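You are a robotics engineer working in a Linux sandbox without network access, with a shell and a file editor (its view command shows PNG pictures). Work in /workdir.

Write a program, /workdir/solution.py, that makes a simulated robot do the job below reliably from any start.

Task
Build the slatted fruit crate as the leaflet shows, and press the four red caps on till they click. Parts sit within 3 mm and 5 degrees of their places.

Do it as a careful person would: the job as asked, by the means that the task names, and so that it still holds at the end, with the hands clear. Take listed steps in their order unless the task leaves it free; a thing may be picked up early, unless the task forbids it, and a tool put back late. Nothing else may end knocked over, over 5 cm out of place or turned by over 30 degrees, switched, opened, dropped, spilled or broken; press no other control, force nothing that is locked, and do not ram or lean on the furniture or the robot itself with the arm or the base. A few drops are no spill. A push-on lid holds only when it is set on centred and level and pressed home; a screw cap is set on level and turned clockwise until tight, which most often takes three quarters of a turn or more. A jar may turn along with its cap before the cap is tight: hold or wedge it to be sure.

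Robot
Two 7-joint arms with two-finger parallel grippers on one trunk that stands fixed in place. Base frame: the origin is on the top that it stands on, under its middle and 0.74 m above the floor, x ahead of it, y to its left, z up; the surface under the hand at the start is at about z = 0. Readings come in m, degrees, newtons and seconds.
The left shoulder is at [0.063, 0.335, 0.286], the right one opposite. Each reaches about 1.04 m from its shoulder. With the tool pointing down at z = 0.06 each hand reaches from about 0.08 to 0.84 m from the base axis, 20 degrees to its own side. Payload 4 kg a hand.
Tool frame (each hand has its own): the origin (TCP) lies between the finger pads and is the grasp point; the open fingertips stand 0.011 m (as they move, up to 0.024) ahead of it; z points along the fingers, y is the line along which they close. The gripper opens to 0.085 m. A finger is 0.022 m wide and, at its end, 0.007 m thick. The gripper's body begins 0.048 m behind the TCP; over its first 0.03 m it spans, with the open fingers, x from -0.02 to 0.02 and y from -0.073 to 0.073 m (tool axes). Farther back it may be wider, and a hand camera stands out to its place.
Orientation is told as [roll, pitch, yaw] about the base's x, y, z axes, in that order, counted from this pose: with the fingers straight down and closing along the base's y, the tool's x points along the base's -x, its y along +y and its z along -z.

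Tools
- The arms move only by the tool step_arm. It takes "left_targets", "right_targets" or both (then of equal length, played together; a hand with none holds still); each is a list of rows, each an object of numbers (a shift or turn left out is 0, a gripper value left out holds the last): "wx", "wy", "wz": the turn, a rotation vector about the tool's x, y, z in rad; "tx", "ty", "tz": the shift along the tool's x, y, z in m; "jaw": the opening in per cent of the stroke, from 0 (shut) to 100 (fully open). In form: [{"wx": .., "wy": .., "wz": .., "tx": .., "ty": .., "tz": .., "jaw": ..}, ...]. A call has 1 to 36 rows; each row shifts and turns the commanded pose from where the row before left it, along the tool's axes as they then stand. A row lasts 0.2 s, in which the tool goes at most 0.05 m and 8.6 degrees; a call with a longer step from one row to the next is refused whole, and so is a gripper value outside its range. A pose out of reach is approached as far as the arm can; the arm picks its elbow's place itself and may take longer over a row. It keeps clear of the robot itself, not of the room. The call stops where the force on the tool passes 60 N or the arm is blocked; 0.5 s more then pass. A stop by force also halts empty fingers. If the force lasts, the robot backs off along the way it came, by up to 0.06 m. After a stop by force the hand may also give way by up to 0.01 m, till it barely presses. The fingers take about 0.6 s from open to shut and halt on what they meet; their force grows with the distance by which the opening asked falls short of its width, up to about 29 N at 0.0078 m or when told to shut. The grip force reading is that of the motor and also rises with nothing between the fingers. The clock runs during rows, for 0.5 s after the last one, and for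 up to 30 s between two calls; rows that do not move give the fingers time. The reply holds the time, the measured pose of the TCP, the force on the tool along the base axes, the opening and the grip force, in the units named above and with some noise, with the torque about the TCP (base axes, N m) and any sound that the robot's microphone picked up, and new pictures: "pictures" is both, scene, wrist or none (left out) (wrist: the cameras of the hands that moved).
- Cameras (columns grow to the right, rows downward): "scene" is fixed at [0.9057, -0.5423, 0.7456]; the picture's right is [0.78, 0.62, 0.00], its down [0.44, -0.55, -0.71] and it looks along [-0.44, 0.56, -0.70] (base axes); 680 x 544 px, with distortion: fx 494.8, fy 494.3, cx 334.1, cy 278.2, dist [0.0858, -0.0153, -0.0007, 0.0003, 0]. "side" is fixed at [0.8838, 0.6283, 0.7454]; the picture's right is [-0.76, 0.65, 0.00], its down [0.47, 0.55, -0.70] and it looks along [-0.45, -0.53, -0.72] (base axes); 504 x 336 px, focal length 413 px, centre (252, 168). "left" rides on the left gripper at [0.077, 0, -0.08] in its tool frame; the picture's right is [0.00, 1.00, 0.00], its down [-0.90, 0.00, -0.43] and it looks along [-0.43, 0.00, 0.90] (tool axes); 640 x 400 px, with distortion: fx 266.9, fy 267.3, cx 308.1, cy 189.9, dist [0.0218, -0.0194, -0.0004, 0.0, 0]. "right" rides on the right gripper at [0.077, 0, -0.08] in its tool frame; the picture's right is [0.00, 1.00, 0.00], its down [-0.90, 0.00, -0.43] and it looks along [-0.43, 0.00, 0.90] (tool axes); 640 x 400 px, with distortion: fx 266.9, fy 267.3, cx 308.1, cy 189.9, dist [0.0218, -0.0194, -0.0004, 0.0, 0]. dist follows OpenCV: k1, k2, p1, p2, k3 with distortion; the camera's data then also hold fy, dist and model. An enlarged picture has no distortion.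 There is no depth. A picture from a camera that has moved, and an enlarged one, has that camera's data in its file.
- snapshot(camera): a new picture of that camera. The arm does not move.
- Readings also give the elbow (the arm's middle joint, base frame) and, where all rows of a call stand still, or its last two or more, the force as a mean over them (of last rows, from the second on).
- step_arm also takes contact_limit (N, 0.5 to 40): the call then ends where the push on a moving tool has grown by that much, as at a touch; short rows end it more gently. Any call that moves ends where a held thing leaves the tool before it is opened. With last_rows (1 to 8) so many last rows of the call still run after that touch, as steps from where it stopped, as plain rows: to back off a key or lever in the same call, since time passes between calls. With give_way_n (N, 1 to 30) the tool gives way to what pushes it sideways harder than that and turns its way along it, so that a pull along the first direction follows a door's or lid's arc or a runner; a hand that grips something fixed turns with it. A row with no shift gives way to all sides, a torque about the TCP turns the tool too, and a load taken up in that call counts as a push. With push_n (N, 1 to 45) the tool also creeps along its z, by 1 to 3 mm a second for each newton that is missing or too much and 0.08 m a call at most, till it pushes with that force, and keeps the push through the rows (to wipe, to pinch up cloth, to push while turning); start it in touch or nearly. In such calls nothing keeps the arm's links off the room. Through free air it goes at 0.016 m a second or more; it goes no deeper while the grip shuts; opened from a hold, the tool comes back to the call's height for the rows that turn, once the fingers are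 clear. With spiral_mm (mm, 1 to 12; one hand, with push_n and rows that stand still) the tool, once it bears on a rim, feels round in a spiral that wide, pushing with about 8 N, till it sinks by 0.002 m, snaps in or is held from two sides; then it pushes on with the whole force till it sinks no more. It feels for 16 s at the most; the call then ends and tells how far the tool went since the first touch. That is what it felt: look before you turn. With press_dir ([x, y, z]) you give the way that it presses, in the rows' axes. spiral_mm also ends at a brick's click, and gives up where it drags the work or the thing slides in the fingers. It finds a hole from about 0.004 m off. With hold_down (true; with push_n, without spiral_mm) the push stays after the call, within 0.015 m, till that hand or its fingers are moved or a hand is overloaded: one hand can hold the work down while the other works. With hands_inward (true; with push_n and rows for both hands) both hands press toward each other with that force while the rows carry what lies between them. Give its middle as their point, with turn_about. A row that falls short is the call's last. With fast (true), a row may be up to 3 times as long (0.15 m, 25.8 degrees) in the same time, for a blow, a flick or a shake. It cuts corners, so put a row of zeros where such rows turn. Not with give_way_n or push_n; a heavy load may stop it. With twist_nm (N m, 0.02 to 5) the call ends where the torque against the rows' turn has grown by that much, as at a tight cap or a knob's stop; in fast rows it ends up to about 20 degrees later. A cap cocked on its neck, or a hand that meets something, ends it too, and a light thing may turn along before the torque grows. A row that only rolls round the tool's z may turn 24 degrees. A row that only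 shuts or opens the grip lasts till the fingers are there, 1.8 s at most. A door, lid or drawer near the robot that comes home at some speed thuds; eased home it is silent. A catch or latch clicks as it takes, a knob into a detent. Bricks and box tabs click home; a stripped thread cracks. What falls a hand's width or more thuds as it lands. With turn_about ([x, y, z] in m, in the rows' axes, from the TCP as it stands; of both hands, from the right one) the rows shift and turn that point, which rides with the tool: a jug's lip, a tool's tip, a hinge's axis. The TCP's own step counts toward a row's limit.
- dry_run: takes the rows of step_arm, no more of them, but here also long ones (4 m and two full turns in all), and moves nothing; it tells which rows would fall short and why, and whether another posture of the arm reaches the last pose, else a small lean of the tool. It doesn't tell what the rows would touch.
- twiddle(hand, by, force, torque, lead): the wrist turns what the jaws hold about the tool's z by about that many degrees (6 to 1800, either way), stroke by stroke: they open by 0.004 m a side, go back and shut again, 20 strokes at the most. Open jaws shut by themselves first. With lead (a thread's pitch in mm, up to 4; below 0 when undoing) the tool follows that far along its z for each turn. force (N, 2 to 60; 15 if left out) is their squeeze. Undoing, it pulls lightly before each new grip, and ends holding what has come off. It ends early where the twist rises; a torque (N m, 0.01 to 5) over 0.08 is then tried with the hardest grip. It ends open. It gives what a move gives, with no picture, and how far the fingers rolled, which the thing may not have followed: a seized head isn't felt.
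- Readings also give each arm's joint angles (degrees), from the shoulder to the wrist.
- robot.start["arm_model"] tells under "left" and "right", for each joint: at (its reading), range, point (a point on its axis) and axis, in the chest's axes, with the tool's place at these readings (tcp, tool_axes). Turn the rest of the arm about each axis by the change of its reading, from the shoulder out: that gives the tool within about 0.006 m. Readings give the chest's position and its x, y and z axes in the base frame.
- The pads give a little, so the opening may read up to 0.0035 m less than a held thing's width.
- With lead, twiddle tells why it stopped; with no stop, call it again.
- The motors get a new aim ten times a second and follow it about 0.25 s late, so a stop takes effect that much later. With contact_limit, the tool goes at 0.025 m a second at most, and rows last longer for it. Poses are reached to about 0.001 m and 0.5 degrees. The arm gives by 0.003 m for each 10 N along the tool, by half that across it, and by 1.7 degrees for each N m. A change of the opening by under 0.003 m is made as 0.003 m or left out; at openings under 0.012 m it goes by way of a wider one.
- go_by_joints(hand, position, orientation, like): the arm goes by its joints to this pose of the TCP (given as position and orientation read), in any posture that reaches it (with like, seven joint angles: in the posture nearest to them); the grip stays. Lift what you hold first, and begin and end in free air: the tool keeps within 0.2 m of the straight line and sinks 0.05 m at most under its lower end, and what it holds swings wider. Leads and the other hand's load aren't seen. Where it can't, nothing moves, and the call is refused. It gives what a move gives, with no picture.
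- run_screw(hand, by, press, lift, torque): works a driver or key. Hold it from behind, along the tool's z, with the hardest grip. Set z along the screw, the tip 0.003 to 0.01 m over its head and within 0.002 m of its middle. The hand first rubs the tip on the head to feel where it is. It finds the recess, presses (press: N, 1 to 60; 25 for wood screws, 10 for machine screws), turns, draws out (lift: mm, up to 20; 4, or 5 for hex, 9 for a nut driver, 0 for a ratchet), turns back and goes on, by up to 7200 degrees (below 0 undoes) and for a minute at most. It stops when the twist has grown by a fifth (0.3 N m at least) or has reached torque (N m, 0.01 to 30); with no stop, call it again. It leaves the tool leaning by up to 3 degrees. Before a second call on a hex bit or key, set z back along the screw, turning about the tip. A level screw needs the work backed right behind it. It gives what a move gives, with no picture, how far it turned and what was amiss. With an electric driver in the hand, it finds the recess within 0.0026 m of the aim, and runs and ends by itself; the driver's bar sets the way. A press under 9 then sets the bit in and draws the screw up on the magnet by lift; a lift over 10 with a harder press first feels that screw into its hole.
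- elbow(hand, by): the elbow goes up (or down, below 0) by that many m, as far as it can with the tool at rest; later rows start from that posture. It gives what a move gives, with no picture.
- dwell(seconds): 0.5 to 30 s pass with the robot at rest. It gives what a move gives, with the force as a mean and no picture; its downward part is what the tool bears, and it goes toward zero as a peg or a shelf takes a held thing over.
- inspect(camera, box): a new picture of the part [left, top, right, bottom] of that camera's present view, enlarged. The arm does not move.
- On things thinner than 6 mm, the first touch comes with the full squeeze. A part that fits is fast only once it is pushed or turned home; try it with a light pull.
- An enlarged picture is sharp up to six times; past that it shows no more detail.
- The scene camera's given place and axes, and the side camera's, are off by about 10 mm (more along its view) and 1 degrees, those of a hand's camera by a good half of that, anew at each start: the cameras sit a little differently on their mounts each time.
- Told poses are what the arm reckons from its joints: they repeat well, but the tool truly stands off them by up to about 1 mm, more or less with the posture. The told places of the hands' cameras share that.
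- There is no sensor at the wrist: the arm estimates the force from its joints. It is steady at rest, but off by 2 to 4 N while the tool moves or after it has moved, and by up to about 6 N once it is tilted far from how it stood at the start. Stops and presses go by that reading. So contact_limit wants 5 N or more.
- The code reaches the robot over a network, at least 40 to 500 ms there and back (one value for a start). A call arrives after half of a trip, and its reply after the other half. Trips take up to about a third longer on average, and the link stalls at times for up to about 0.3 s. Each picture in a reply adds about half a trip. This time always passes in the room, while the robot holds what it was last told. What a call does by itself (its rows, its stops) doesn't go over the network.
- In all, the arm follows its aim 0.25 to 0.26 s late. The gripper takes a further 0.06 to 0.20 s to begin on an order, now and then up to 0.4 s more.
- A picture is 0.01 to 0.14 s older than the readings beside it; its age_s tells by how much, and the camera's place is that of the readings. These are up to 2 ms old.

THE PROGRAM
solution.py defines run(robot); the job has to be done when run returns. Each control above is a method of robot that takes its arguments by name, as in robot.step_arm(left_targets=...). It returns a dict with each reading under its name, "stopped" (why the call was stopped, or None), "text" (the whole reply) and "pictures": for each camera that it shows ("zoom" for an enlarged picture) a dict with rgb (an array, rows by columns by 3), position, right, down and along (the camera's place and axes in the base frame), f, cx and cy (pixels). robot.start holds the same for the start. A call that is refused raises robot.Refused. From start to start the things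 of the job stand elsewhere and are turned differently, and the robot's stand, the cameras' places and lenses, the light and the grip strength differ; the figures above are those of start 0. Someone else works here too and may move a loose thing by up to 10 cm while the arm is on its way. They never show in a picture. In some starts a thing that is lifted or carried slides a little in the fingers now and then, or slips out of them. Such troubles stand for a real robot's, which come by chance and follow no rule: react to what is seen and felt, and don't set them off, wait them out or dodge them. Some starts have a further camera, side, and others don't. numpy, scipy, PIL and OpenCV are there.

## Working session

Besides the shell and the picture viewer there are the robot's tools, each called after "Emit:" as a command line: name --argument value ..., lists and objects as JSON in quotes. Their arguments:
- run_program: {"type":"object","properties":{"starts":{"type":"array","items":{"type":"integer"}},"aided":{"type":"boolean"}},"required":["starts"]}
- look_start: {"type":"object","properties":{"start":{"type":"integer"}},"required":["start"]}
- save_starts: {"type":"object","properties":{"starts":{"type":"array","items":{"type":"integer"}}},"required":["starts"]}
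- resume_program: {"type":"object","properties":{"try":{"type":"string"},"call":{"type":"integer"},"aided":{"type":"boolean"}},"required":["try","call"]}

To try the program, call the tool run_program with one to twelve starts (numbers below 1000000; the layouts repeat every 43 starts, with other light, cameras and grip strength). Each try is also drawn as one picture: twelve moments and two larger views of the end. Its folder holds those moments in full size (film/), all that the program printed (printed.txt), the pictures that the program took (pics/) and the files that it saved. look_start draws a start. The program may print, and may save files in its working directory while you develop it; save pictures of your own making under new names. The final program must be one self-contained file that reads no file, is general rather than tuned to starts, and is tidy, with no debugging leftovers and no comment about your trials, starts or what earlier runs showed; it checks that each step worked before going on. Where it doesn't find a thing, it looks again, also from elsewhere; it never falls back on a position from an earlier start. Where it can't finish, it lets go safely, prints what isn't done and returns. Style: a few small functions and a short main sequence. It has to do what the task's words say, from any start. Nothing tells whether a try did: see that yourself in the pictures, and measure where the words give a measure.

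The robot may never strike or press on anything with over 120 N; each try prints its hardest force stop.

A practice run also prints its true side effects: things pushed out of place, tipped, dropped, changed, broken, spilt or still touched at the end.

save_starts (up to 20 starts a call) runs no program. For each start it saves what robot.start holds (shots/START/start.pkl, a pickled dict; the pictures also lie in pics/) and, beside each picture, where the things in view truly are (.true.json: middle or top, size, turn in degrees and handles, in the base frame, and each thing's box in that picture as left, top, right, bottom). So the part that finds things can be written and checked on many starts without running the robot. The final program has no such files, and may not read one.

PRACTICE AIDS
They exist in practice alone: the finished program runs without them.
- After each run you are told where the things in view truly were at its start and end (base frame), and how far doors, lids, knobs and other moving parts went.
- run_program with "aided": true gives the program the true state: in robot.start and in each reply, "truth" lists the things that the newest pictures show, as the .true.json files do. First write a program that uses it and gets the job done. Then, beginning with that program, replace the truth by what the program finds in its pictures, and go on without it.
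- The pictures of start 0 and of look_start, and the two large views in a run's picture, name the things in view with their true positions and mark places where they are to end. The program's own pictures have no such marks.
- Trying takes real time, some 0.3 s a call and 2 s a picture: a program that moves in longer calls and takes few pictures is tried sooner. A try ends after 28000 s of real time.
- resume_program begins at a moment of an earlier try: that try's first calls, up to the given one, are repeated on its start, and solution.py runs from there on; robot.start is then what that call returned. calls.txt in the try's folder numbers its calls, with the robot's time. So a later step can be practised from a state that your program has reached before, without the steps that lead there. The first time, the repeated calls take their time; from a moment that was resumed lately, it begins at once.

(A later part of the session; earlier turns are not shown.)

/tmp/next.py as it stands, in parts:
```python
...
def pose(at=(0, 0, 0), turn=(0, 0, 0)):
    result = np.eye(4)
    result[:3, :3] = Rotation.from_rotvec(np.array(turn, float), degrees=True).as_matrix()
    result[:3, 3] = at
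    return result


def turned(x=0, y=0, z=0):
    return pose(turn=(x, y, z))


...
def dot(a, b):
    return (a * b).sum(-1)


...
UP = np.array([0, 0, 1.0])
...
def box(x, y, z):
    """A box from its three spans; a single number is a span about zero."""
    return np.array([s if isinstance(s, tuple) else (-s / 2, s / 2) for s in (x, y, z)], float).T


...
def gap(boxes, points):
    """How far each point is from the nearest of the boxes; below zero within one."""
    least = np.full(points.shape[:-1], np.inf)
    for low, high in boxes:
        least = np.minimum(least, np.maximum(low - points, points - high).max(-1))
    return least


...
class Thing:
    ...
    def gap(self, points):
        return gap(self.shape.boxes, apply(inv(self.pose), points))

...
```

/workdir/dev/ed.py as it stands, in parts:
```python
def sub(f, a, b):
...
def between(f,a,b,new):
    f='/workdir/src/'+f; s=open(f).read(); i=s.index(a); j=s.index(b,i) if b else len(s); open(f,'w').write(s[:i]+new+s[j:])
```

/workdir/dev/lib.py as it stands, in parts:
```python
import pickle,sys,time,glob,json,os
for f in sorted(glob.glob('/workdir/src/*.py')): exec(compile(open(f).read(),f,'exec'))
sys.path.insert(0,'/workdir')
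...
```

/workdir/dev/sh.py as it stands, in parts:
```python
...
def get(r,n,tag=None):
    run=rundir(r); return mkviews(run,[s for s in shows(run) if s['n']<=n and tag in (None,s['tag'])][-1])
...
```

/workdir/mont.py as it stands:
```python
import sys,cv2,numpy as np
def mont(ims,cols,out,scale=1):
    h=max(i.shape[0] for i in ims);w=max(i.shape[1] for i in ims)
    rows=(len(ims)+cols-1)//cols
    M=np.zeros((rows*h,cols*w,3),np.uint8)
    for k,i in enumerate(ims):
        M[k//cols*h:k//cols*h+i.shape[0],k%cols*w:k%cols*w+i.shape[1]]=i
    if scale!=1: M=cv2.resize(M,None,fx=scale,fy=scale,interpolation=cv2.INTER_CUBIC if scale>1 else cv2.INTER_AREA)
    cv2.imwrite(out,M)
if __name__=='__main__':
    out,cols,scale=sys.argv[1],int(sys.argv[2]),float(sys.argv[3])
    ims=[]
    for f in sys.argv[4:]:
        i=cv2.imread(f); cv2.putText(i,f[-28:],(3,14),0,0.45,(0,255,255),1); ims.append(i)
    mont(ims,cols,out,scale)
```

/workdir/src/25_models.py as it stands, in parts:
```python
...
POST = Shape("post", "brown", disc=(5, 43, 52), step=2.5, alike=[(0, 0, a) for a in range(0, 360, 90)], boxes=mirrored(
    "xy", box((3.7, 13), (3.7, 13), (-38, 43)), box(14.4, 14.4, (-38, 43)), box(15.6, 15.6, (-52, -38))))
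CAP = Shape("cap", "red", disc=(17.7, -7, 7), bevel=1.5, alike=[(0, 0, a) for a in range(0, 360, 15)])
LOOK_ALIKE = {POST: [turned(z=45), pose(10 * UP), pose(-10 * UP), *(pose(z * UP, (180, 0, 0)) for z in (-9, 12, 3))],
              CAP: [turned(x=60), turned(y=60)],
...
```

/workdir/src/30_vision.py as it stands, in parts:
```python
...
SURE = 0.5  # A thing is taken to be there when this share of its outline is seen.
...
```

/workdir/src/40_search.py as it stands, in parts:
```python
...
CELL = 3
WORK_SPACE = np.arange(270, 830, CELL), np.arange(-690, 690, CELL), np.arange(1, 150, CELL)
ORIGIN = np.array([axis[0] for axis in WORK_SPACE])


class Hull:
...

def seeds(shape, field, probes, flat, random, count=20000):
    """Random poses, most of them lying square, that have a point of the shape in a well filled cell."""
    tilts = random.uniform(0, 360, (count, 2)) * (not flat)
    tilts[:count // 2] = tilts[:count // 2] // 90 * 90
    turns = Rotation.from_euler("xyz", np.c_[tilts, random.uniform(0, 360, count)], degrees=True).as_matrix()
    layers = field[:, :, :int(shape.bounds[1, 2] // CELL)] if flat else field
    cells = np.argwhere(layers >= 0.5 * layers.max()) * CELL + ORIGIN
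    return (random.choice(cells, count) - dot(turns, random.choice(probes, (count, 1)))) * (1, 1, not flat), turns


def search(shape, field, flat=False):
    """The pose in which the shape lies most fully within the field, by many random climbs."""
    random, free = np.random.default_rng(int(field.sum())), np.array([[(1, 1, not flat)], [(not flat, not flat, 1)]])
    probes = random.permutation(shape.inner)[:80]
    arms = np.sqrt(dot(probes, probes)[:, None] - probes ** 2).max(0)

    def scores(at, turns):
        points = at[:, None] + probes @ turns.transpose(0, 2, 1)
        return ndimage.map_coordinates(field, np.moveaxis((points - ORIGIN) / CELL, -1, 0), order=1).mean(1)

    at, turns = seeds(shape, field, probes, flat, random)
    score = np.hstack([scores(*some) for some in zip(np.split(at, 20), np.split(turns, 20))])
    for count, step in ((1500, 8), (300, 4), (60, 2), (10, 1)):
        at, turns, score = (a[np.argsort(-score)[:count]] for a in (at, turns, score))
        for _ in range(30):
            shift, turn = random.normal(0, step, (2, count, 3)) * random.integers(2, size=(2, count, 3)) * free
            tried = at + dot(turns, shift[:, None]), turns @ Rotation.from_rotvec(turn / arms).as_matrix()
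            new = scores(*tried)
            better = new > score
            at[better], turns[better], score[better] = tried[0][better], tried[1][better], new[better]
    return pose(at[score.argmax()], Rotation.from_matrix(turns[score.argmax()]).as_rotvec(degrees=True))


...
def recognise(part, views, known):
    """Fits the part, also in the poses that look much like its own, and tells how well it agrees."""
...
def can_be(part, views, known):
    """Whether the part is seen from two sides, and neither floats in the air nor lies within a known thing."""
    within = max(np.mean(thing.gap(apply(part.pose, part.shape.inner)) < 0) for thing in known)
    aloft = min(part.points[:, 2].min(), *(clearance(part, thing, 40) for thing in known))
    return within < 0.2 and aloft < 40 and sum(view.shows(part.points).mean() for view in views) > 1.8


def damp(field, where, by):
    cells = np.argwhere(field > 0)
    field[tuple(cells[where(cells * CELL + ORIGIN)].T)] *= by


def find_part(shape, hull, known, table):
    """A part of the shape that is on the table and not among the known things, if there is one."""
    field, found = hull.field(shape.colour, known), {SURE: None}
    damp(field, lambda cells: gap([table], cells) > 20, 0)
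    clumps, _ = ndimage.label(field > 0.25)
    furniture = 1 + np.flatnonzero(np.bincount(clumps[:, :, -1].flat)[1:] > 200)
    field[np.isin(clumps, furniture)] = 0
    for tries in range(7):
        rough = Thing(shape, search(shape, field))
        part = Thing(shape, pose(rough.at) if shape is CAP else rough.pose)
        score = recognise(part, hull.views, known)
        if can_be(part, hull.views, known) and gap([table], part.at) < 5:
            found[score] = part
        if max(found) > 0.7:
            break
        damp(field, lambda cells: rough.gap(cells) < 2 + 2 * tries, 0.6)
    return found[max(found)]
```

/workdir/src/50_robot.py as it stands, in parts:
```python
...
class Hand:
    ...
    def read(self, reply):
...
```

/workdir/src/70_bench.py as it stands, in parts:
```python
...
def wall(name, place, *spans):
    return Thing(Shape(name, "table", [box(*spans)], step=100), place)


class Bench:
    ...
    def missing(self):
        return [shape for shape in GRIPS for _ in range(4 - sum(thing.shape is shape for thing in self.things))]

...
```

```bash
cd /workdir && cat src/70_bench.py src/80_work.py
```

```text
# ---------------------------------------------------------------- keeping track of the bench

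def wall(name, place, *spans):
    return Thing(Shape(name, "table", [box(*spans)], step=100), place)


class Bench:
    """The robot, and what is known of the things before it."""

    def __init__(self, robot):
        self.hands = [Hand(robot, "right", -1), Hand(robot, "left", 1)]
        for hand in self.hands:
            hand.camera = Camera(robot, hand.name, self.hands, hand)
            hand.unwind()
        self.scene = Camera(robot, "scene", self.hands)
        self.frame = Thing(FRAME, search(FRAME, Hull([self.scene.look()]).field("brown"), flat=True))
        self.fitted, self.clicked, self.trays, self.loose = {}, {}, [], []

    @property
    def crate(self):
        return [self.frame, *self.fitted.values()]

    @property
    def parts(self):
        return [*self.fitted.values(), *self.loose]

    @property
    def things(self):
        return self.crate + self.trays + self.loose

    @property
    def extent(self):
        corners = np.vstack([thing.corners for thing in (self.frame, *self.trays)])
        return np.array([corners.min(0), corners.max(0)])

    @property
    def table(self):
        """The space over the table, in front of the leaflet."""
        return self.extent + box((0, 45), 360, (0, 130))

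    @property
    def walls(self):
        low, high = self.table
        return [wall("leaflet", pose((low[0] - 10, self.frame.at[1], 0), (0, -18, 0)), (-300, 0), 700, (0, 280)),
                wall("furniture", pose((500, high[1] + 40, 0)), 1000, (0, 300), (0, 300))]

    @property
    def obstacles(self):
        return [*self.things, *self.walls, wall("table", pose(), 3000, 3000, (-100, 0))]

    def missing(self):
        return [shape for shape in GRIPS for _ in range(4 - sum(thing.shape is shape for thing in self.things))]

    def undone(self):
        return [number for number, seat in enumerate(SEATS)
                if number not in self.fitted or (seat.shape is CAP and not self.clicked.get(number))]

    def goal(self, seat):
        """The part as it is to sit; slats and caps go by their posts, which have some play."""
        goal = Thing(seat.shape, self.frame.pose @ seat.pose)
        tops = np.array([apply(inv(goal.pose) @ post.pose, 43 * UP) for post in self.crate
                         if post.shape is POST and seat.pose[2, 3] > 20 and clearance(goal, post) < 3])
        if len(tops) and seat.shape is not POST:
            slope = np.polyfit(tops[:, 0], tops[:, 1], 1)[0] if len(tops) == 2 else 0
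            goal.pose = goal.pose @ pose(tops.mean(0) * (1, 1, 0), np.degrees(slope) * UP)
        return goal

    def hand_for(self, spot):
        return min(self.hands, key=lambda hand: norm(hand.shoulder - spot))

    def park(self, *, but=None):
        for hand in self.hands:
            rest = hanging((450, self.frame.at[1] + 510 * hand.side, 420))
            if hand is not but and norm(twist(inv(rest) @ hand.pose)) > 50:
                hand.travel(rest)


def look_around(bench, hand, spot, points=None, height=210, lean=0):
    """Views of a spot from three sides, clear of the leaflet, the other hand and the furniture."""
    bench.park(but=hand)
    sides, views = [(-80, 70, 90), (70, 0, 0), (-80, -70, -90)], []
    span = bench.frame.at[1] + hand.side * np.array([-330, 440])
    for x, y, yaw in sides[::1 if stance(hand.pose)[1] > 0 else -1]:
        at = max(spot[0] + x, 370), np.clip(spot[1] + y, span.min(), span.max()), height
        hand.travel(hand.within_reach(hanging(at, yaw, (-lean * np.sign(yaw), 0))))
        if hand.width < 80 and not hand.load:
            hand.jaw(85)
        views.append(hand.camera.look(points))
    return views


def find_crate(bench, views, *freedoms):
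    """Brings the crate's model, flat on the table, to where the views show the frame."""
    ahead, reaches = bench.frame.pose[:3, 0], (8, 2)
    place = pose(bench.frame.at * (1, 1, 0), np.degrees(np.arctan2(ahead[1], ahead[0])) * UP)
    if agreement(bench.frame, views, bench.things, spread=1.5) < SURE:
        place, reaches = search(FRAME, Hull(views).field("brown"), flat=True), (25, 25, 8, 2)
        place = place @ turned(z=180 * (place[:3, 0] @ ahead < 0))
        log("searched", twist(inv(bench.frame.pose) @ place))
    change = place @ inv(bench.frame.pose)
    for thing in bench.crate:
        thing.pose = change @ thing.pose
    for reach in reaches:
        adjust([bench.frame], views, [flat_freedom(bench.crate, 10), *freedoms], bench.things, reach)


def calibrate_hand(bench, hand, views):
    """Finds how the hand's camera truly sits, from its views of the frame."""
    told = views[0].pose @ inv(hand.camera.error)
    find_crate(bench, views, Freedom(views, 6, 1))
    log("calibrate", hand.name, twist(inv(told) @ views[0].pose), agreement(bench.frame, views, bench.crate))
    if agreement(bench.frame, views, bench.crate) < SURE:
        raise Setback(f"the {hand.name} camera does not find the frame")
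    hand.camera.error = inv(told) @ views[0].pose


def calibrate_scene(bench):
    """Finds where the scene camera truly is, from the things that the hands' cameras have measured."""
    view = bench.scene.look(grid(*bench.extent.T))
    if agreement(bench.frame, [view], bench.things, spread=1.5) < SURE:
        view.pose = pose(bench.frame.at - search(FRAME, Hull([view]).field("brown"), flat=True)[:3, 3]) @ view.pose
    for reach in (25, 8, 2):
        adjust(bench.things, [view], [Freedom([view], 20, 2)], reach=reach)
    bench.scene.error = inv(bench.scene.told) @ view.pose
    log("scene", twist(bench.scene.error), agreement(bench.frame, [view], bench.things))
    show("scene", [view], bench.things)


def take_stock(bench, hull):
    for shape in dict.fromkeys(bench.missing()):
        while shape in bench.missing() and (part := find_part(shape, hull, bench.things, bench.table)):
            if seats := [number for number, seat in enumerate(SEATS) if sits(bench, part, seat)]:
                bench.fitted[seats[0]] = bench.goal(SEATS[seats[0]])
            else:
                bench.loose.append(part)


def survey(bench):
    """Finds everything afresh: the crate and what sits in it, the trays and the loose parts."""
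    views, bench.trays, bench.loose = [], [], []
    for hand in bench.hands:
        own = look_around(bench, hand, bench.frame.at, height=190, lean=18)
        own += look_around(bench, hand, bench.frame.at + (30, 285 * hand.side, 0))
        calibrate_hand(bench, hand, own)
        views += own
    hull = Hull(views)
    for _ in range(2):
        things, slats = find_tray(hull, bench.things)
        bench.trays, bench.loose = bench.trays + things, bench.loose + slats
    take_stock(bench, hull)
    if check_crate(bench, views):
        take_stock(bench, hull)
    for spot in bench.frame.at + [(110, 390, 0), (170, 200, 0), (-60, 370, 0), (170, -200, 0), (40, -400, 0)]:
        if bench.missing():
            views += look_around(bench, bench.hand_for(spot), spot)
            take_stock(bench, Hull(views))
    show("survey", views, bench.things)
    log("MISSING" if bench.missing() else "all found", [shape.name for shape in bench.missing()])
    calibrate_scene(bench)


def sits(bench, part, seat, leeway=1):
    """Whether the part is within 3 mm and 5 degrees of the seat."""
    allowed = np.array([3, 3, 3, 5, 5, np.inf if part.shape is CAP else 5]) * leeway
    offs = [twist(inv(bench.frame.pose @ seat.pose) @ part.pose @ turn) / allowed for turn in part.shape.alike]
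    return part.shape is seat.shape and any(max(norm(off[:3]), norm(off[3:])) < 1 for off in offs)


def check_crate(bench, views):
    """Measures the crate and returns the parts that are not in their seats, which no longer count as fitted.

    Earlier parts have passed before and are partly hidden by now, so their measures get more leeway.
    """
    find_crate(bench, views)
    amiss = []
    for number, part in list(bench.fitted.items()):
        adjust([part], views, [Freedom([part], 1, 1)], bench.things)
        log("check", number, agreement(part, views, bench.things), twist(inv(bench.frame.pose @ SEATS[number].pose) @ part.pose))
        leeway = 1 if number == max(bench.fitted) else 2
        if agreement(part, views, bench.things) < 0.25 or not sits(bench, part, SEATS[number], leeway):
            amiss.append(bench.fitted.pop(number))
        elif part.shape is not POST:
            part.pose = bench.goal(SEATS[number]).pose
    return amiss


# ---------------------------------------------------------------- handling parts

SLIDES = [pose(), pose(16 * UP), *(pose((x, 0, z), (0, swivel, 0)) for x, z, swivel in 8 * np.r_[np.eye(3), -np.eye(3)])]
AIMS = 0.6 * np.array([(0, 0), (0, 0), (1, 0), (-1, 0), (0, 1), (0, -1), (1, 1), (-1, -1), (1, -1), (-1, 1)])


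def measure_load(hand, views, others=()):
    """Fits the part in the hand, which can slide and swivel between the pads, but hardly across them."""
    part, pads = hand.load, hand.pose @ pose(12 * UP)

    def fitter():
        adjust([part], views, [Freedom([part], (5, 0.5, 5), (0.4, 5, 0.2), pads)], others, reach=6)
        return agreement(part, views, others)

    return best_fit(part, [pads @ slide @ inv(pads) @ part.pose for slide in SLIDES], fitter)


def grasp(bench, part, hold):
    hand = hold.hand
    hand.jaw(hold.opening)
    hand.travel(part.pose @ hold.grip.pose @ pose(-45 * UP))
    view = hand.camera.look(part.corners)
    adjust([part], [view], [Freedom([part], (2, 2, 0.1), 0.01, view.pose)], bench.things)
    log("grasp", part.shape.name, part.at, agreement(part, [view], bench.things))
    show("grasp", [view], [part], bench.things)
    if agreement(part, [view], bench.things, spread=1) < 0.35:
        raise Setback(f"the {part.shape.name} is no longer where it was")
    tool = part.pose @ hold.grip.pose
    if not hand.move(tool, step=3, contact_limit=8):
        hand.move(hand.pose @ pose(-1.5 * UP))
    if norm(hand.pose[:3, 3] - tool[:3, 3]) > 5:
        raise Setback(f"the fingers are blocked on their way to the {part.shape.name}")
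    hand.jaw(0)
    if hand.width < hold.grip.width - 3:
        hand.jaw(hold.opening)
        raise Setback(f"the fingers missed the {part.shape.name}")
    hand.load, hand.hold, part.pose = part, hold, hand.pose @ inv(hold.grip.pose)


def pick_up(bench, part, hold):
    bench.park(but=hold.hand)
    grasp(bench, part, hold)
    if not hold.hand.move(raised(hold.hand.pose, 30), step=4, contact_limit=10):
        release(hold.hand)
        raise Setback(f"the {part.shape.name} is caught on something")


def release(hand):
    hand.load = None
    hand.jaw(hand.hold.opening)
    hand.move(hand.pose @ pose(-45 * UP), step=8)


def pass_over(bench, plan):
    giver, taker = plan.first.hand, plan.last.hand
    giver.travel(plan.meeting[0])
    taker.jaw(plan.last.grip.width + 14)
    taker.travel(plan.meeting[1] @ pose(-80 * UP))
    views = [hand.camera.look(plan.part.corners) for hand in (giver, taker)]
    measure_load(giver, views)
    show("pass", views, [plan.part])
    grip = plan.last.grip._replace(pose=plan.first.grip.pose @ inv(plan.meeting[0]) @ plan.meeting[1])
    grasp(bench, plan.part, plan.last._replace(grip=grip, opening=grip.width + 14))
    release(giver)


def lower(hand, by, step, **options):
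    """Lowers the hand, and tells how much of the way is left."""
    aim = raised(hand.pose, -by)
    hand.move(aim, step=step, **options)
    log("lower", by, twist(inv(aim) @ hand.pose)[:3], hand.force)
    return hand.pose[2, 3] - aim[2, 3]


def set_down(bench, hand):
    """Puts the part in the hand down on a free spot of the table."""
    part, (low, high) = hand.load, bench.table
    others = [thing for thing in bench.things + bench.walls if thing is not part]
    foot, body = pose((*part.at[:2], part.points[:, 2].min())), Thing(gripper(hand.hold.opening), hand.pose)
    spots = grid(np.arange(low[0] + 110, high[0] - 65, 35), np.arange(low[1] + 90, high[1] - 80, 35), [0])

    def room(shift):
        moved = [Thing(thing.shape, shift @ thing.pose) for thing in (part, body)]
        to_edge = np.minimum(moved[0].corners - low, high - moved[0].corners)[:, :2].min()
        return min(to_edge - 15, *(clearance(a, b, 50) for a in moved for b in others))

    shift = min((pose(spot, yaw * UP) @ inv(foot) for spot in spots for yaw in (0, 90, -90)),
                key=lambda shift: hand.strain(shift @ hand.pose, 70) - room(shift))
    log("set_down", part.shape.name, (shift @ part.pose)[:3, 3], room(shift))
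    bench.park(but=hand)
    hand.travel(raised(shift @ hand.pose, 30))
    lower(hand, 31, 1.5, contact_limit=5)
    release(hand)


def sight(bench, hand, seat):
    """Measures the part in the hand against the crate, from the hand's camera and from the scene camera."""
    part, goal = hand.load, bench.goal(seat)
    points = np.r_[part.corners, apply(raised(goal.pose, seat.depth), grid(*(seat.shape.bounds.T + (-20, 20))))]
    views = [hand.camera.look(points), bench.scene.look(points)]
    posts = [Freedom([post], (0.2, 0.2, 0.05), 0.2) for post in bench.crate if post.shape is POST]
    adjust(bench.crate, views, [flat_freedom(bench.crate, 1, 0.5), Freedom(views[1:], (2, 2, 0.5), 0.01), *posts], bench.things, 3)
    score = measure_load(hand, views, bench.things)
    log("sight", part.shape.name, "slip", twist(inv(hand.pose) @ part.pose @ hand.hold.grip.pose), np.array([agreement(t, [v], bench.things) for t in (part, bench.frame) for v in views]))
    show("sight", views, [part, *bench.crate], bench.things)
    if max(agreement(thing, views, bench.things) for thing in bench.crate) < SURE:
        find_crate(bench, look_around(bench, hand, bench.frame.at, height=230))
        return False
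    return score > 0.4


def offsets(part, place):
    """How far the part's lower corners are from where they would be in this pose."""
    return (part.corners - apply(place, part.shape.corners))[part.corners[:, 2] < part.at[2]]


def line_up(hand, place):
    """The arm lands a little differently each time: lands again till the load is well over its place."""
    for tries in range(1, 20):
        off = offsets(hand.load, place)[:, :2]
        log("line_up", round(norm(off, axis=1).max(), 2), twist(inv(place) @ hand.load.pose))
        if norm(off, axis=1).max() < 0.25 + 0.02 * tries:
            break
        askew = np.ptp(off, axis=0).max() > 0.3 + 0.02 * tries
        tool = pose((*-0.6 * off.mean(0), 0)) @ hand.pose
        tool[:3, :3] = turned(z=0.6 * askew * twist(place @ inv(hand.load.pose))[5])[:3, :3] @ tool[:3, :3]
        hand.move(raised(tool, 4) @ pose((2, 2, 0), askew * UP), tool)


def insert(bench, hand, seat, turn):
    """Sets the part in the hand into its seat; turn is the way round that it is to sit."""
    def place(height, aim=(0, 0)):
        return pose((*aim, height)) @ bench.goal(seat).pose @ turn

    for aim in AIMS:
        hand.travel(hand.carrying(place(seat.depth + 25)))
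        if not sight(bench, hand, seat):
            continue
        hand.move(*(hand.carrying(place(seat.depth + over)) for over in (25, 3)), step=4, contact_limit=10)
        if not sight(bench, hand, seat) or abs(offsets(hand.load, place(seat.depth + 3))).max() > 3:
            log("AGAIN")
            continue
        body = Thing(gripper(hand.hold.grip.width + 2), hand.carrying(place(seat.drop)))
        if min(clearance(body, thing) for thing in bench.crate) < 0:
            raise Setback(f"the {seat.shape.name} has slid too far in the fingers")
        line_up(hand, place(seat.depth + 3, aim))
        if lower(hand, 7, 1, contact_limit=6) < 1.5:
            if seat.drop or lower(hand, hand.load.at[2] - place(-1)[2, 3], 2, contact_limit=10) < 5:
                return
        log("RETRY")
    raise Setback(f"the {seat.shape.name} does not go into its seat")
```

```bash
cd /workdir && cat src/90_job.py; cat dev/t15.py dev/drop.py dev/hooks.py mk E L dev/ed.py
```

```text
# ---------------------------------------------------------------- the job

def examine(bench, hand, part):
    """Measures a loose part from close by."""
    views = look_around(bench, hand, part.at, apply(part.pose, grid(*(part.shape.bounds.T + (-15, 15)))))
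    score = recognise(part, views, bench.things)
    show("close", views, [part], bench.things)
    if score < SURE:
        raise Setback(f"the {part.shape.name} is no longer where it was")


def put_aside(bench, parts):
    """Moves the first of the parts that can be pinched to a free spot."""
    for part in parts:
        hold = cheapest(best_hold(hand, grip, part, bench.obstacles) for grip in pinches(part) for hand in bench.hands)
        if hold and not lying_over(part, bench.parts):
            log("MAKE ROOM", part.shape.name, part.at, hold.cost, hold.opening)
            pick_up(bench, part, hold._replace(grip=hold.grip._replace(width=6)))
            set_down(bench, hold.hand)
            return


def choose_plan(bench, goal):
    """Finds a way to bring a part to the goal; where there is none, it makes room instead."""
    in_the_way = lying_over(goal, bench.loose, 3 if holds(bench.hands, goal, bench.obstacles) else 40)
    parts = [part for part in in_the_way or bench.loose if part.shape is goal.shape]
    rough = {part: best_plan(bench.hands, part, goal, bench.obstacles) for part in parts}
    for part in sorted(parts, key=lambda part: rough[part].cost if rough[part] else np.inf):
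        examine(bench, rough[part].first.hand if rough[part] else bench.hand_for(part.at), part)
        plan = best_plan(bench.hands, part, goal, bench.obstacles)
        if plan and len(in_the_way) < 2 and not lying_over(part, bench.parts):
            return plan
    neighbours = [thing for room in (3, 20) for part in in_the_way + parts for thing in bench.loose
                  if clearance(thing, part, room) < room]
    put_aside(bench, dict.fromkeys(in_the_way + parts + neighbours))
    raise Setback(f"there is no way to get a {goal.shape.name} to its seat")


def fit_part(bench, number):
    seat = SEATS[number]
    goal = Thing(seat.shape, raised(bench.goal(seat).pose, seat.drop))
    plan = choose_plan(bench, goal)
    log("plan", number, plan.cost, [(h.hand.name, h.opening, *stance(t.pose @ h.grip.pose)) for h, t in ((plan.first, plan.part), (plan.last, goal))])
    pick_up(bench, plan.part, plan.first)
    if plan.meeting:
        pass_over(bench, plan)
    hand = plan.last.hand
    hand.clicked = False
    bench.park(but=hand)
    insert(bench, hand, seat, plan.last.grip.pose @ inv(hand.hold.grip.pose))
    hand.hold = plan.last
    release(hand)
    bench.loose.remove(plan.part)
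    bench.fitted[number], bench.clicked[number] = bench.goal(seat), hand.clicked
    look_over_crate(bench, hand)


def press_cap(bench, number):
    """Presses a cap with the shut fingers, harder and harder till it clicks."""
    cap = bench.fitted[number]
    hold = cheapest(best_hold(hand, grip, cap, bench.obstacles) for hand in bench.hands for grip in PRESSES)
    if not hold:
        raise Setback("a cap is out of reach")
    hand = hold.hand
    hand.clicked = False
    bench.park(but=hand)
    hand.jaw(0)
    hand.travel(raised(cap.pose @ hold.grip.pose, 10))
    if lower(hand, 16, 1, contact_limit=6) > 3:
        for _ in range(20):
            if not hand.clicked and hand.force[2] < 50:
                lower(hand, 3, 1)
    bench.clicked[number] = hand.clicked
    hand.move(raised(hand.pose, 60), step=8)
    look_over_crate(bench, hand)
    if not hand.clicked:
        raise Setback("a cap does not click")


def look_over_crate(bench, hand):
    views = look_around(bench, hand, bench.frame.at, np.vstack([thing.corners for thing in bench.crate]), height=230)
    amiss = check_crate(bench, views)
    show("check", views, bench.crate + amiss, bench.things)
    if amiss:
        raise Setback(f"a {amiss[0].shape.name} is not in its seat")


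def build(bench):
    """Empties the hands, finds everything, and takes the steps that are left in the leaflet's order."""
    for hand in bench.hands:
        if hand.load:
            set_down(bench, hand)
    survey(bench)
    for _ in range(2 * len(SEATS)):
        for number in bench.undone()[:1]:
            (press_cap if number in bench.fitted else fit_part)(bench, number)


def run(robot):
    bench, setbacks = Bench(robot), Counter()
    while bench.undone() and max(setbacks.values(), default=0) < PATIENCE:
        try:
            build(bench)
        except (Setback, robot.Refused) as setback:
            log("caught", setback)
            for hand in bench.hands:
                hand.mishaps.append(hand.pose)
        setbacks[len(bench.undone())] += 1
    bench.park()
    log("DONE" if not bench.undone() else "UNDONE", bench.undone())


PATIENCE = 8
"""re-run the search for the parts that are not in slots, on saved surveys"""
exec(open('/workdir/dev/sh.py').read())
k0,m=int(sys.argv[1]),2
jobs=[]
for run in sorted(glob.glob('/workdir/runs/023_start*')+glob.glob('/workdir/runs/018_start*')):
    if not os.path.getsize(run+'/shows.pkl'): continue
    S=[s['n'] for s in shows(run) if s['tag']=='survey']
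    drops=[int(l.split()[0][1:]) for l in open(run+'/log.txt') if 'SETBACK' in l and 'slipped' in l]
    jobs+=[(os.path.basename(run),n) for n in sorted({S[0],*(min([n for n in S if n>d] or [S[0]]) for d in drops)})]
for r,n in [(a.split(":")[0],int(a.split(":")[1])) for a in sys.argv[2:]] or jobs[k0::m]:
    V,T,O=get(r,n,'survey'); b=mkbench(r,n)
    slots=[b.trays[i].pose@p for i in (0,2) for tr in (WOOD_TRAY,POST_TRAY) if tr.board is b.trays[i].shape for _,p in tr.slots]
    old=[t for t in b.loose if min(norm(t.at-p[:3,3]) for p in slots)>4]; b.loose=[t for t in b.loose if t not in old]; keep=list(b.loose)
    t0=time.time(); take_stock(b,Hull(V[:12])); new=[t for t in b.loose if t not in keep]
    diff=lambda A,B:[(a.shape.name,a.at.round().tolist()) for a in A if not any(a.shape is c.shape and norm(a.at-c.at)<3 for c in B)]
    print(r,n,len(V),round(time.time()-t0),'LOST' if diff(old,new) else '',*diff(old,new),'NEW' if diff(new,old) else '',*diff(new,old),flush=True)


# dev only: let parts fall at random moments of the carry
_D = dict(rng=None, left=None, count=0, plan=None)
_fit_part = fit_part
def fit_part(bench, number):
    if _D['rng'] is None:
        _D['rng'] = r = np.random.default_rng(int(abs(bench.frame.at[1]) * 10))
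        _D['plan'] = {int(r.integers(0, 8)), int(r.integers(8, 16)), int(r.integers(16, 20))}
        log('DROP PLAN', _D['plan'])
    _D['number'] = number
    _fit_part(bench, number)
_travel = Hand.travel
def _travel2(self, tool):
    if self.load and _D['plan'] and _D['number'] in _D['plan'] and self.load.shape is SEATS[_D['number']].shape:
        _D['plan'].discard(_D['number']); _D['left'] = _D['rng'].uniform(0, 0.9)
    _travel(self, tool)
Hand.travel = _travel2
_play = Hand.play
def _play2(self, rows, **options):
    if _D['left'] is not None:
        k, _D['left'] = int(_D['left'] * len(rows)), None
        lost, self.load = self.load, None
        _play(self, rows[:k] + [{}, {}, {'jaw': self.hold.opening / 0.85}, {}, {}])
        log('DROPPED', lost.shape.name, self.pose[:3, 3])
        raise Setback(f"the {lost.shape.name} slipped out of the fingers")
    _play(self, rows, **options)
Hand.play = _play2


import pickle as _pk, time as _time, traceback as _tb
np.set_printoptions(precision=2, suppress=True, linewidth=220, legacy='1.25')
_S = dict(n=0, t=0, f=None)
def log(*a):
    print(f"[{_S['n']} {_S['t']:.0f}s]", *[round(float(x), 2) if isinstance(x, float) else x for x in a], file=_S['f'], flush=True)
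def show(tag, views, things, others=()):
    pack = lambda ts: [(t.shape.name, t.pose.copy()) for t in ts]
    _pk.dump(dict(n=_S['n'], tag=tag, things=pack(things), others=pack([t for t in others if t not in things]),
                  views=[(v.n, v.pose.copy(), v.white, v.state) for v in views]), _S['p']); _S['p'].flush()
class _Robot:
    def __init__(s, robot): s.r, s.start, s.Refused = robot, robot.start, robot.Refused
    def __getattr__(s, name):
        def call(**kw):
            r = getattr(s.r, name)(**kw); _S['n'] += 1; _S['t'] = r.get('t', _S['t'])
            if 'left_joint angles' in r: print(_S['n'], *r['left_joint angles'], *r['right_joint angles'], *r['left_position'], *r['right_position'], *r['left_elbow'], *r['right_elbow'], file=_S['j'], flush=True)
            extra = [l for l in r['text'].split('\n') if not l.startswith(('left', 'right', 'chest', 't:', 'stopped'))]
            if name != 'inspect' and (r['stopped'] or extra): log('  reply', (r['stopped'] or '').split(';')[0].replace('the force on the tool changed by as much as was asked','contact'), *extra)
            return r
        return call
_look = Camera.look
def _look2(self, points=None):
    v = _look(self, points); v.n, v.white = _S['n'], self.white
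    v.state = [(h.pose.copy(), h.width, h is not self.carrier) for h in self.hands]
    return v
Camera.look = _look2
_jaw = Hand.jaw
def _jaw2(self, w):
    _jaw(self, w)
    if w == 0: log('  jaw', self.name, self.width, self.force)
    elif abs(self.width - w) > 1: log('  JAW OFF', self.name, w, self.width)
Hand.jaw = _jaw2
_init = Setback.__init__
def _init2(self, *a): _init(self, *a); log('SETBACK', *a)
Setback.__init__ = _init2
_run = run
def run(robot):
    _S['f'], _S['p'] = open('log.txt', 'w'), open('shows.pkl', 'wb'); t = _time.time(); _S['j'] = open('joints.txt', 'w')
    try: _run(_Robot(robot))
    except Exception as e: log(_tb.format_exc()); print('CRASH', repr(e)[:150])
    log('end', round(_time.time() - t), 'real s; cpu', round(_time.process_time()))
#!/bin/bash
cd /workdir; cat src/*.py "$@" dev/hooks.py > solution.py; python3 dev/names.py solution.py; mkdir -p old/bak; tar cf old/bak/$(date +%d%H%M%S).tar src
#!/bin/bash
for d in $(ls -dv /workdir/runs/$1_start*); do echo "== $(basename $d)"; W=${W:-110} /workdir/L $(basename $d) | grep -E "SETBACK|MISSING|DROPPED|MAKE ROOM|set_down|RETRY|heard: [^s]|JAW|DONE|Error|\] end|caught.*ef" | uniq -f1 -c | sed -E 's/^ +1 //; s/^ +/x/' | head -${N:-14}; done
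#!/bin/bash
# L run from to [exclude-regex]
d=$(ls -d /workdir/runs/*$1 | tail -1)
awk -v a=${2:-0} -v b=${3:-99999} '{ if ($1 ~ /^\[[0-9]+$/) n=substr($1,2)+0; if (n>=a && n<=b) print }' $d/log.txt | grep -Ev "${4:-line_up}" | sed -E 's/array//g; s/  +/ /g; s/\[ /[/g; s/([0-9]\.[0-9]{2})[0-9]+/\1/g; s/ [0-9]+s\]/]/' | cut -c1-${W:-170}
def sub(f, a, b):
    f='/workdir/src/'+f if '/' not in f else f
    s=open(f).read()
    if a not in s:
        print('ALREADY' if b in s else 'MISSING', f, a[:60].replace('\n','|')); return
    if b and a in b and b in s: print('ALREADY',f); return
    assert s.count(a)==1,('ambiguous',a)
    open(f,'w').write(s.replace(a,b))

def between(f,a,b,new):
    f='/workdir/src/'+f; s=open(f).read(); i=s.index(a); j=s.index(b,i) if b else len(s); open(f,'w').write(s[:i]+new+s[j:])
```

```bash
cd /workdir && cat dev/sh.py dev/t6.py; ls runs | tail -30; ls dev
```

```text
"""sh.py run n [n ...] : overlays of the shows made at these call numbers -> v/a.png"""
exec(open('/workdir/dev/lib.py').read())
def shows(run):
    f=open(run+'/shows.pkl','rb')
    while True:
        try: yield pickle.load(f)
        except EOFError: return
def rundir(r): return sorted(glob.glob('/workdir/runs/*'+r))[-1]
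def picmap(run):
    ns=[int(l.split()[0]) for l in open(run+'/calls.txt') if 'inspect' in l]
    return dict(zip(ns,sorted(glob.glob(run+'/pics/*_zoom.png'),key=lambda f:int(os.path.basename(f).split('_')[0]))))
def mkviews(run,s):
    pm=picmap(run); V=[]
    for n,P,white,state in s['views']:
        j=json.load(open(pm[n][:-3]+'json')); pic=dict(rgb=cv2.imread(pm[n])[...,::-1],f=j.get('f',j.get('fx')),cx=j['cx'],cy=j['cy'])
        V.append(View(pic,P,white,[Thing(gripper(round(w),b),p) for p,w,b in state]))
    return V,[Thing(SH[n],p) for n,p in s['things']],[Thing(SH[n],p) for n,p in s['others']]
def get(r,n,tag=None):
    run=rundir(r); return mkviews(run,[s for s in shows(run) if s['n']<=n and tag in (None,s['tag'])][-1])
def sheet(ims,cols,out='/workdir/v/a.png',scale=1):
    h=max(i.shape[0] for i in ims);w=max(i.shape[1] for i in ims);rows=[]
    for k in range(0,len(ims),cols):
        r=ims[k:k+cols];h=max(i.shape[0] for i in r);R=np.zeros((h,w*cols,3),np.uint8)
        for c,i in enumerate(r):R[:i.shape[0],c*w:c*w+i.shape[1]]=i
        rows.append(R)
    cv2.imwrite(out,cv2.resize(np.vstack(rows),None,fx=scale,fy=scale,interpolation=cv2.INTER_AREA))
if __name__=='__main__' and sys.argv[0].endswith('sh.py'):
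    ims=[]
    for n in sys.argv[2:]:
        V,T,O=get(sys.argv[1],int(n))
        for v in V:
            im=overlay(v,T,1,O); cv2.putText(im,n,(4,16),0,.6,(0,255,255),2); ims.append(im)
    sheet(ims,min(len(ims),int(os.environ.get('C',2))),scale=float(os.environ.get('S',1)))
def mkbench(r,n):
    """a Bench as known at the last full show up to call n"""
    run=rundir(r); s=[s for s in shows(run) if s['n']<=n and len(s['things'])+len(s['others'])>20][-1]
    T=[Thing(SH[k],p) for k,p in s['things']+s['others']]
    b=Bench.__new__(Bench); st=Stub(int(run.split('start')[-1])%43); b.hands=[Hand(st,'right',-1),Hand(st,'left',1)]
    b.frame=[t for t in T if t.shape is FRAME][0]; b.trays=[t for t in T if 'tray' in t.shape.name]; b.fitted={}; b.loose=[]; b.clicked={}
    for t in T:
        if t.shape in GRIPS:
            k=[k for k,seat in enumerate(SEATS) if sits(b,t,seat)]
            if k: b.fitted[k[0]]=t
            else: b.loose.append(t)
    return b
def pplan(p,goal):
    return p and (round(float(p.cost),1),p.part.at,[(h.hand.name,h.opening,round(float(h.cost),1),brief(t.pose@h.grip.pose)) for h,t in ((p.first,p.part),(p.last,goal))])
exec(open('/workdir/dev/sh.py').read())
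V,T,O=get(sys.argv[1],int(sys.argv[2]),'survey')
for t in T: print(t.shape.name,twist(t.pose),round(agreement(t,V,T),2))
sheet([overlay(V[int(k)],T) for k in sys.argv[3:]],2)
016_start9
017_start3
018_start0
018_start1
018_start10
018_start11
018_start12
018_start3
018_start4
018_start5
018_start6
018_start7
018_start8
018_start9
019_start0
020_start0
021_start10
022_start10
023_start13
023_start14
023_start15
023_start16
023_start17
023_start18
023_start19
023_start2
023_start20
023_start21
023_start22
023_start29
E.pkl
M.pkl
base0.py
base1.py
base2.py
drop.py
ed.py
gather.py
hooks.py
known1.pkl
known13.pkl
known14.pkl
known16.pkl
known23.pkl
known29.pkl
known3.pkl
known7.pkl
known8.pkl
lib.py
m1.py
m2.py
meas.py
names.py
sh.py
t1.py
t10.py
t11.py
t12.py
t13.py
t14.py
t15.py
t2.py
t3.py
t4.py
t5.py
t6.py
t7.py
t8.py
t9.py
x1.py
x2.py
```

View /workdir/start0/pics/000_scene.png

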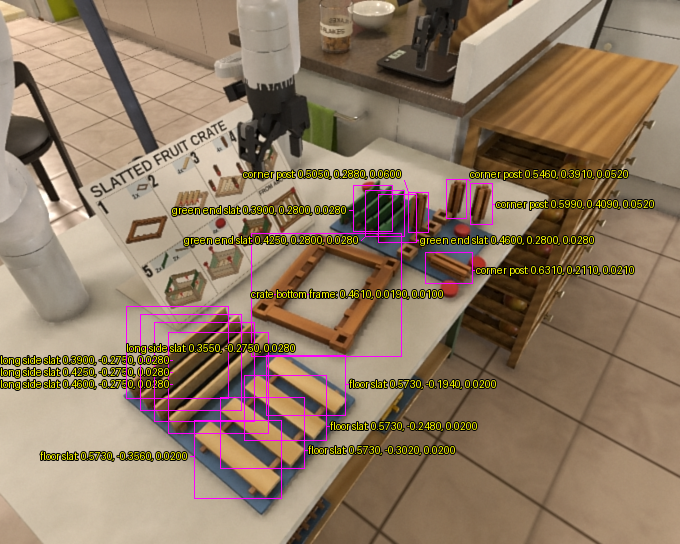

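```bash
cd /workdir && cat > /tmp/e1.py <<'EOF'
exec(open('/workdir/dev/ed.py').read())
between('70_bench.py','    @property\n    def table(self):','    def missing(self):','''    @property
    def table(self):
        """The space over the table."""
        return self.extent + box((-90, 45), 360, (0, 130))

    @property
    def walls(self):
        low, high = self.extent
        return [wall("leaflet", pose((low[0] - 10, (low + high)[1] / 2, 0), (0, -18, 0)), (-300, 0), 600, (0, 280)),
                wall("furniture", pose((500, high[1] + 220, 0)), 1000, (0, 300), (0, 300))]

    @property
    def obstacles(self):
        return [*self.things, *self.walls, wall("table", pose(), 3000, 3000, (-100, 0))]

    def beyond(self, points):
        """How far the points are off the table, or within the leaflet or the furniture."""
        return np.max([gap([self.table], points), *(-wall.gap(points) for wall in self.walls)], 0)

''')
sub('70_bench.py','find_part(shape, hull, bench.things, bench.table)','find_part(shape, hull, bench.things, bench.beyond)')
sub('80_work.py','np.arange(low[0] + 110, high[0] - 65, 35)','np.arange(low[0] + 200, high[0] - 65, 35)')
between('40_search.py','def seeds(','    probes = random.permutation','''def seeds(shape, field, probes, free, random, count=20000):
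    """Random poses, most of them lying square, that have a point of the shape in a well filled cell."""
    turns = random.uniform(0, 360, (count, 3)) * free[1]
    turns[:count // 2, :2] = turns[:count // 2, :2] // 90 * 90
    turns = Rotation.from_euler("xyz", turns, degrees=True).as_matrix()
    layers = field[:, :, :int(shape.bounds[1, 2] // CELL)] if free is FLAT else field
    cells = np.argwhere(layers >= 0.5 * layers.max()) * CELL + ORIGIN
    return (random.choice(cells, count) - dot(turns, random.choice(probes, (count, 1)))) * free[0], turns


def search(shape, field, free):
    """The pose in which the shape lies most fully within the field, by many random climbs."""
    random = np.random.default_rng(int(field.sum()))
''')
sub('40_search.py','seeds(shape, field, probes, flat, random)\n','seeds(shape, field, probes, free, random)\n')
sub('40_search.py','random.integers(2, size=(2, count, 3)) * free\n','random.integers(2, size=(2, count, 3)) * free[:, None]\n')
sub('40_search.py','ORIGIN = np.array([axis[0] for axis in WORK_SPACE])\n','''ORIGIN = np.array([axis[0] for axis in WORK_SPACE])
FLAT, UPRIGHT, ANYHOW = np.array([[(1, 1, 0), (0, 0, 1)], [(1, 1, 1), (0, 0, 1)], np.ones((2, 3))])  # Free shifts, turns.
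''')
import glob
for f in glob.glob('/workdir/src/*.py'):
    s=open(f).read(); open(f,'w').write(s.replace('flat=True','FLAT'))
between('40_search.py','def find_part(',None,'''def find_part(shape, hull, known, beyond):
    """A part of the shape that is neither among the known things nor beyond the table, if there is one."""
    whole, found = hull.field(shape.colour, known), {SURE: None}
    damp(whole, lambda cells: beyond(cells) > 20, 0)
    clumps, _ = ndimage.label(whole > 0.25)
    furniture = 1 + np.flatnonzero(np.bincount(clumps[:, :, -1].flat)[1:] > 200)
    whole[np.isin(clumps, furniture)] = 0
    ways = [(free, whole.copy()) for free in {POST: (UPRIGHT, ANYHOW), CAP: (UPRIGHT,)}.get(shape, (ANYHOW,))]
    for tries, (free, field) in product(range(7), ways):
        rough = Thing(shape, search(shape, field, free))
        part = Thing(shape, rough.pose)
        score = recognise(part, hull.views, known)
        if can_be(part, hull.views, known) and beyond(part.at) < 5:
            found[score] = part
        if max(found) > 0.7:
            break
        damp(field, lambda cells: rough.gap(cells) < 2 + 2 * tries, 0.6)
    return found[max(found)]


''')
sub('25_models.py','POST: [turned(z=45), pose(10 * UP)','POST: [turned(z=30), turned(z=60), pose(10 * UP)')
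EOF
python3 /tmp/e1.py && ./mk && cat dev/lib.py | head -40; export OMP_NUM_THREADS=1; (V=1 python3 dev/t15.py 0 018_start7:29 018_start0:29 > /tmp/a.txt 2>&1 &  V=1 python3 dev/t15.py 0 023_start20:29 023_start20:174 > /tmp/b.txt 2>&1; wait); cat /tmp/a.txt /tmp/b.txt | cut -c1-150
```

```text
import pickle,sys,time,glob,json,os
for f in sorted(glob.glob('/workdir/src/*.py')): exec(compile(open(f).read(),f,'exec'))
sys.path.insert(0,'/workdir')
from mont import mont
from tools_list import things as true_things
np.set_printoptions(precision=2,suppress=True,linewidth=200)
def campose(pic):
    T=np.eye(4);T[:3,:3]=Rotation.from_matrix(np.array([pic['right'],pic['down'],pic['along']]).T).as_matrix();T[:3,3]=1000*np.array(pic['position']);return T
def overlay(v,things,s=1,others=()):
    im=cv2.resize(np.clip(v.image[...,::-1]*190,0,255).astype(np.uint8),None,fx=s,fy=s,interpolation=cv2.INTER_CUBIC)
    for t in things:
        sc=Scan(v,t,[*things,*others],1)
        if not len(sc.points): continue
        ok=sc.match(np.zeros(len(sc.points)),.5)[1]>.12
        for p,o in zip(v.project(sc.points),ok): cv2.circle(im,tuple(np.rint(((p+.5)*s-.5)*16).astype(int)),12,(0,255,0) if o else (255,0,255),-1,cv2.LINE_AA,4)
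    return im
PAL=np.array([(220,220,220),(200,120,40),(40,160,40),(130,220,240),(30,90,170),(40,40,230),(0,0,0)],np.uint8)
def labels(v): return PAL[v.labels]
def load(s):
    run=sorted(f for f in glob.glob(f'/workdir/runs/*_start{s}/L.pkl'))[-1]
    L=pickle.load(open(run,'rb')); st=pickle.load(open(f'/workdir/shots/{s}/start.pkl','rb')); V=[]
    W={k:View(p,campose(p)).table_colour() for k,p in st['pictures'].items()}
    for l in L:
        i={'left':0,'right':1}.get(l['cam'])
        told=campose(st['pictures'][l['cam']]) if i is None else l['hands'][i][0]@MOUNT
        v=View(l['pic'],told,W[l['cam']],[Thing(gripper(round(w),k!=i),P) for k,(P,w) in enumerate(l['hands'])])
        v.told=told;v.tag=l['tag'];v.cam=l['cam'];v.truth=l['truth'];V.append(v)
    return V
SH={s.name:s for s in(FRAME,FLOOR_SLAT,LONG_SLAT,END_SLAT,POST,CAP,*WOOD_TRAY[:2],*POST_TRAY[:2])}
class Stub:
    def __init__(s,n): s.start=pickle.load(open(f'/workdir/shots/{n}/start.pkl','rb'))
def brief(T): a,y,l=stance(T); return '%d/%d'%(y,norm(l))

def log(*a):
    if os.environ.get('V'): print(*[round(float(x),2) if isinstance(x,float) else x for x in a])
def show(*a): pass
recognise post 0.79 [497.25 162.15  59.97] [-0. -0.  1.]
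recognise post 0.82 [535.23 154.17  61.5 ] [ 0. -0.  1.]
recognise post 0.9 [648.46 260.2   59.91] [-0.01 -0.    1.  ]
recognise post 0.79 [504.08 259.36  59.7 ] [-0.01 -0.    1.  ]
recognise cap 0.99 [615.43 153.96  14.06] [-0.02  0.    1.  ]
recognise cap 0.97 [643.76  66.45  10.56] [-0.02 -0.26  0.97]
recognise cap 0.92 [615.47 206.09  14.16] [-0.02 -0.    1.  ]
recognise cap 0.96 [589.32 285.83  12.48] [-0.02  0.37  0.93]
018_start7 29 12 24  
recognise post 0.8 [505.28 288.3   60.82] [-0. -0.  1.]
recognise post 0.72 [545.84 391.01  51.86] [-0.01  0.    1.  ]
recognise post 0.75 [599.02 409.14  51.86] [-0.01 -0.    1.  ]
recognise post 0.23 [644.16 211.94  -8.25] [-0.03 -0.02  1.  ]
recognise post 0.87 [630.9  211.32  21.62] [ 1.   -0.03 -0.  ]
recognise cap 0.94 [659.52 162.89  10.65] [ 0.01 -0.22  0.98]
recognise cap 0.91 [595.79 340.53  15.09] [-0.01 -0.01  1.  ]
recognise cap 0.93 [671.18 264.16  10.7 ] [ 0.25 -0.01  0.97]
recognise cap 0.86 [321.22 363.91  11.21] [-0.28 -0.    0.96]
018_start0 29 12 23  
recognise post 0.82 [585.39 156.55  62.  ] [-0. -0.  1.]
recognise post 0.47 [537.61 245.38  47.8 ] [-0.02  0.02  1.  ]
recognise post 0.72 [545.07  85.85  21.37] [ 0.04  1.   -0.01]
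recognise post 0.58 [536.61 242.82  51.08] [-0.01 -0.    1.  ]
recognise post 0.71 [584.75 209.01  61.83] [ 0.01 -0.01  1.  ]
recognise cap 0.94 [702.21   9.07   6.2 ] [-0.01  0.01  1.  ]
recognise cap 0.95 [665.41 104.03  14.41] [-0.01  0.    1.  ]
recognise cap 0.96 [665.5  208.55  14.86] [0.03 0.01 1.  ]
recognise cap 0.94 [665.67 156.27  14.48] [-0.02  0.01  1.  ]
023_start20 29 12 24  
recognise post 0.81 [585.22 156.24  62.12] [-0.  0.  1.]
recognise post 0.73 [536.4  241.91  52.08] [-0.01  0.    1.  ]
recognise post 0.57 [583.95 209.09  61.69] [ 0.02 -0.02  1.  ]
recognise post 0.25 [545.06  80.91  48.14] [ 0.01 -0.07  1.  ]
recognise post 0.54 [544.97  83.61  21.7 ] [-0.04 -1.   -0.  ]
recognise post 0.36 [547.57 106.7   -0.33] [-0.04 -0.01  1.  ]
recognise post 0.72 [545.04  85.88  21.42] [ 0.04  1.   -0.01]
recognise cap 0.97 [665.32 104.04  14.61] [-0.01 -0.    1.  ]
recognise cap 0.94 [702.09   9.28   6.35] [-0.01  0.01  1.  ]
recognise cap 0.96 [665.35 156.22  14.74] [-0.01 -0.    1.  ]
recognise cap 0.96 [665.16 208.29  15.13] [ 0.04 -0.    1.  ]
023_start20 174 12 27  
```

```bash
cd /workdir && export OMP_NUM_THREADS=1; (nohup python3 dev/t15.py 0 > /tmp/r0.txt 2>&1 &); (nohup python3 dev/t15.py 1 > /tmp/r1.txt 2>&1 &); ls shots/23/pics; python3 mont.py v/a.png 2 1 shots/23/pics/*.png
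```

```text
000_left.json
000_left.png
000_left.true.json
000_right.json
000_right.png
000_right.true.json
000_scene.json
000_scene.png
000_scene.true.json
000_side.json
000_side.png
000_side.true.json
```

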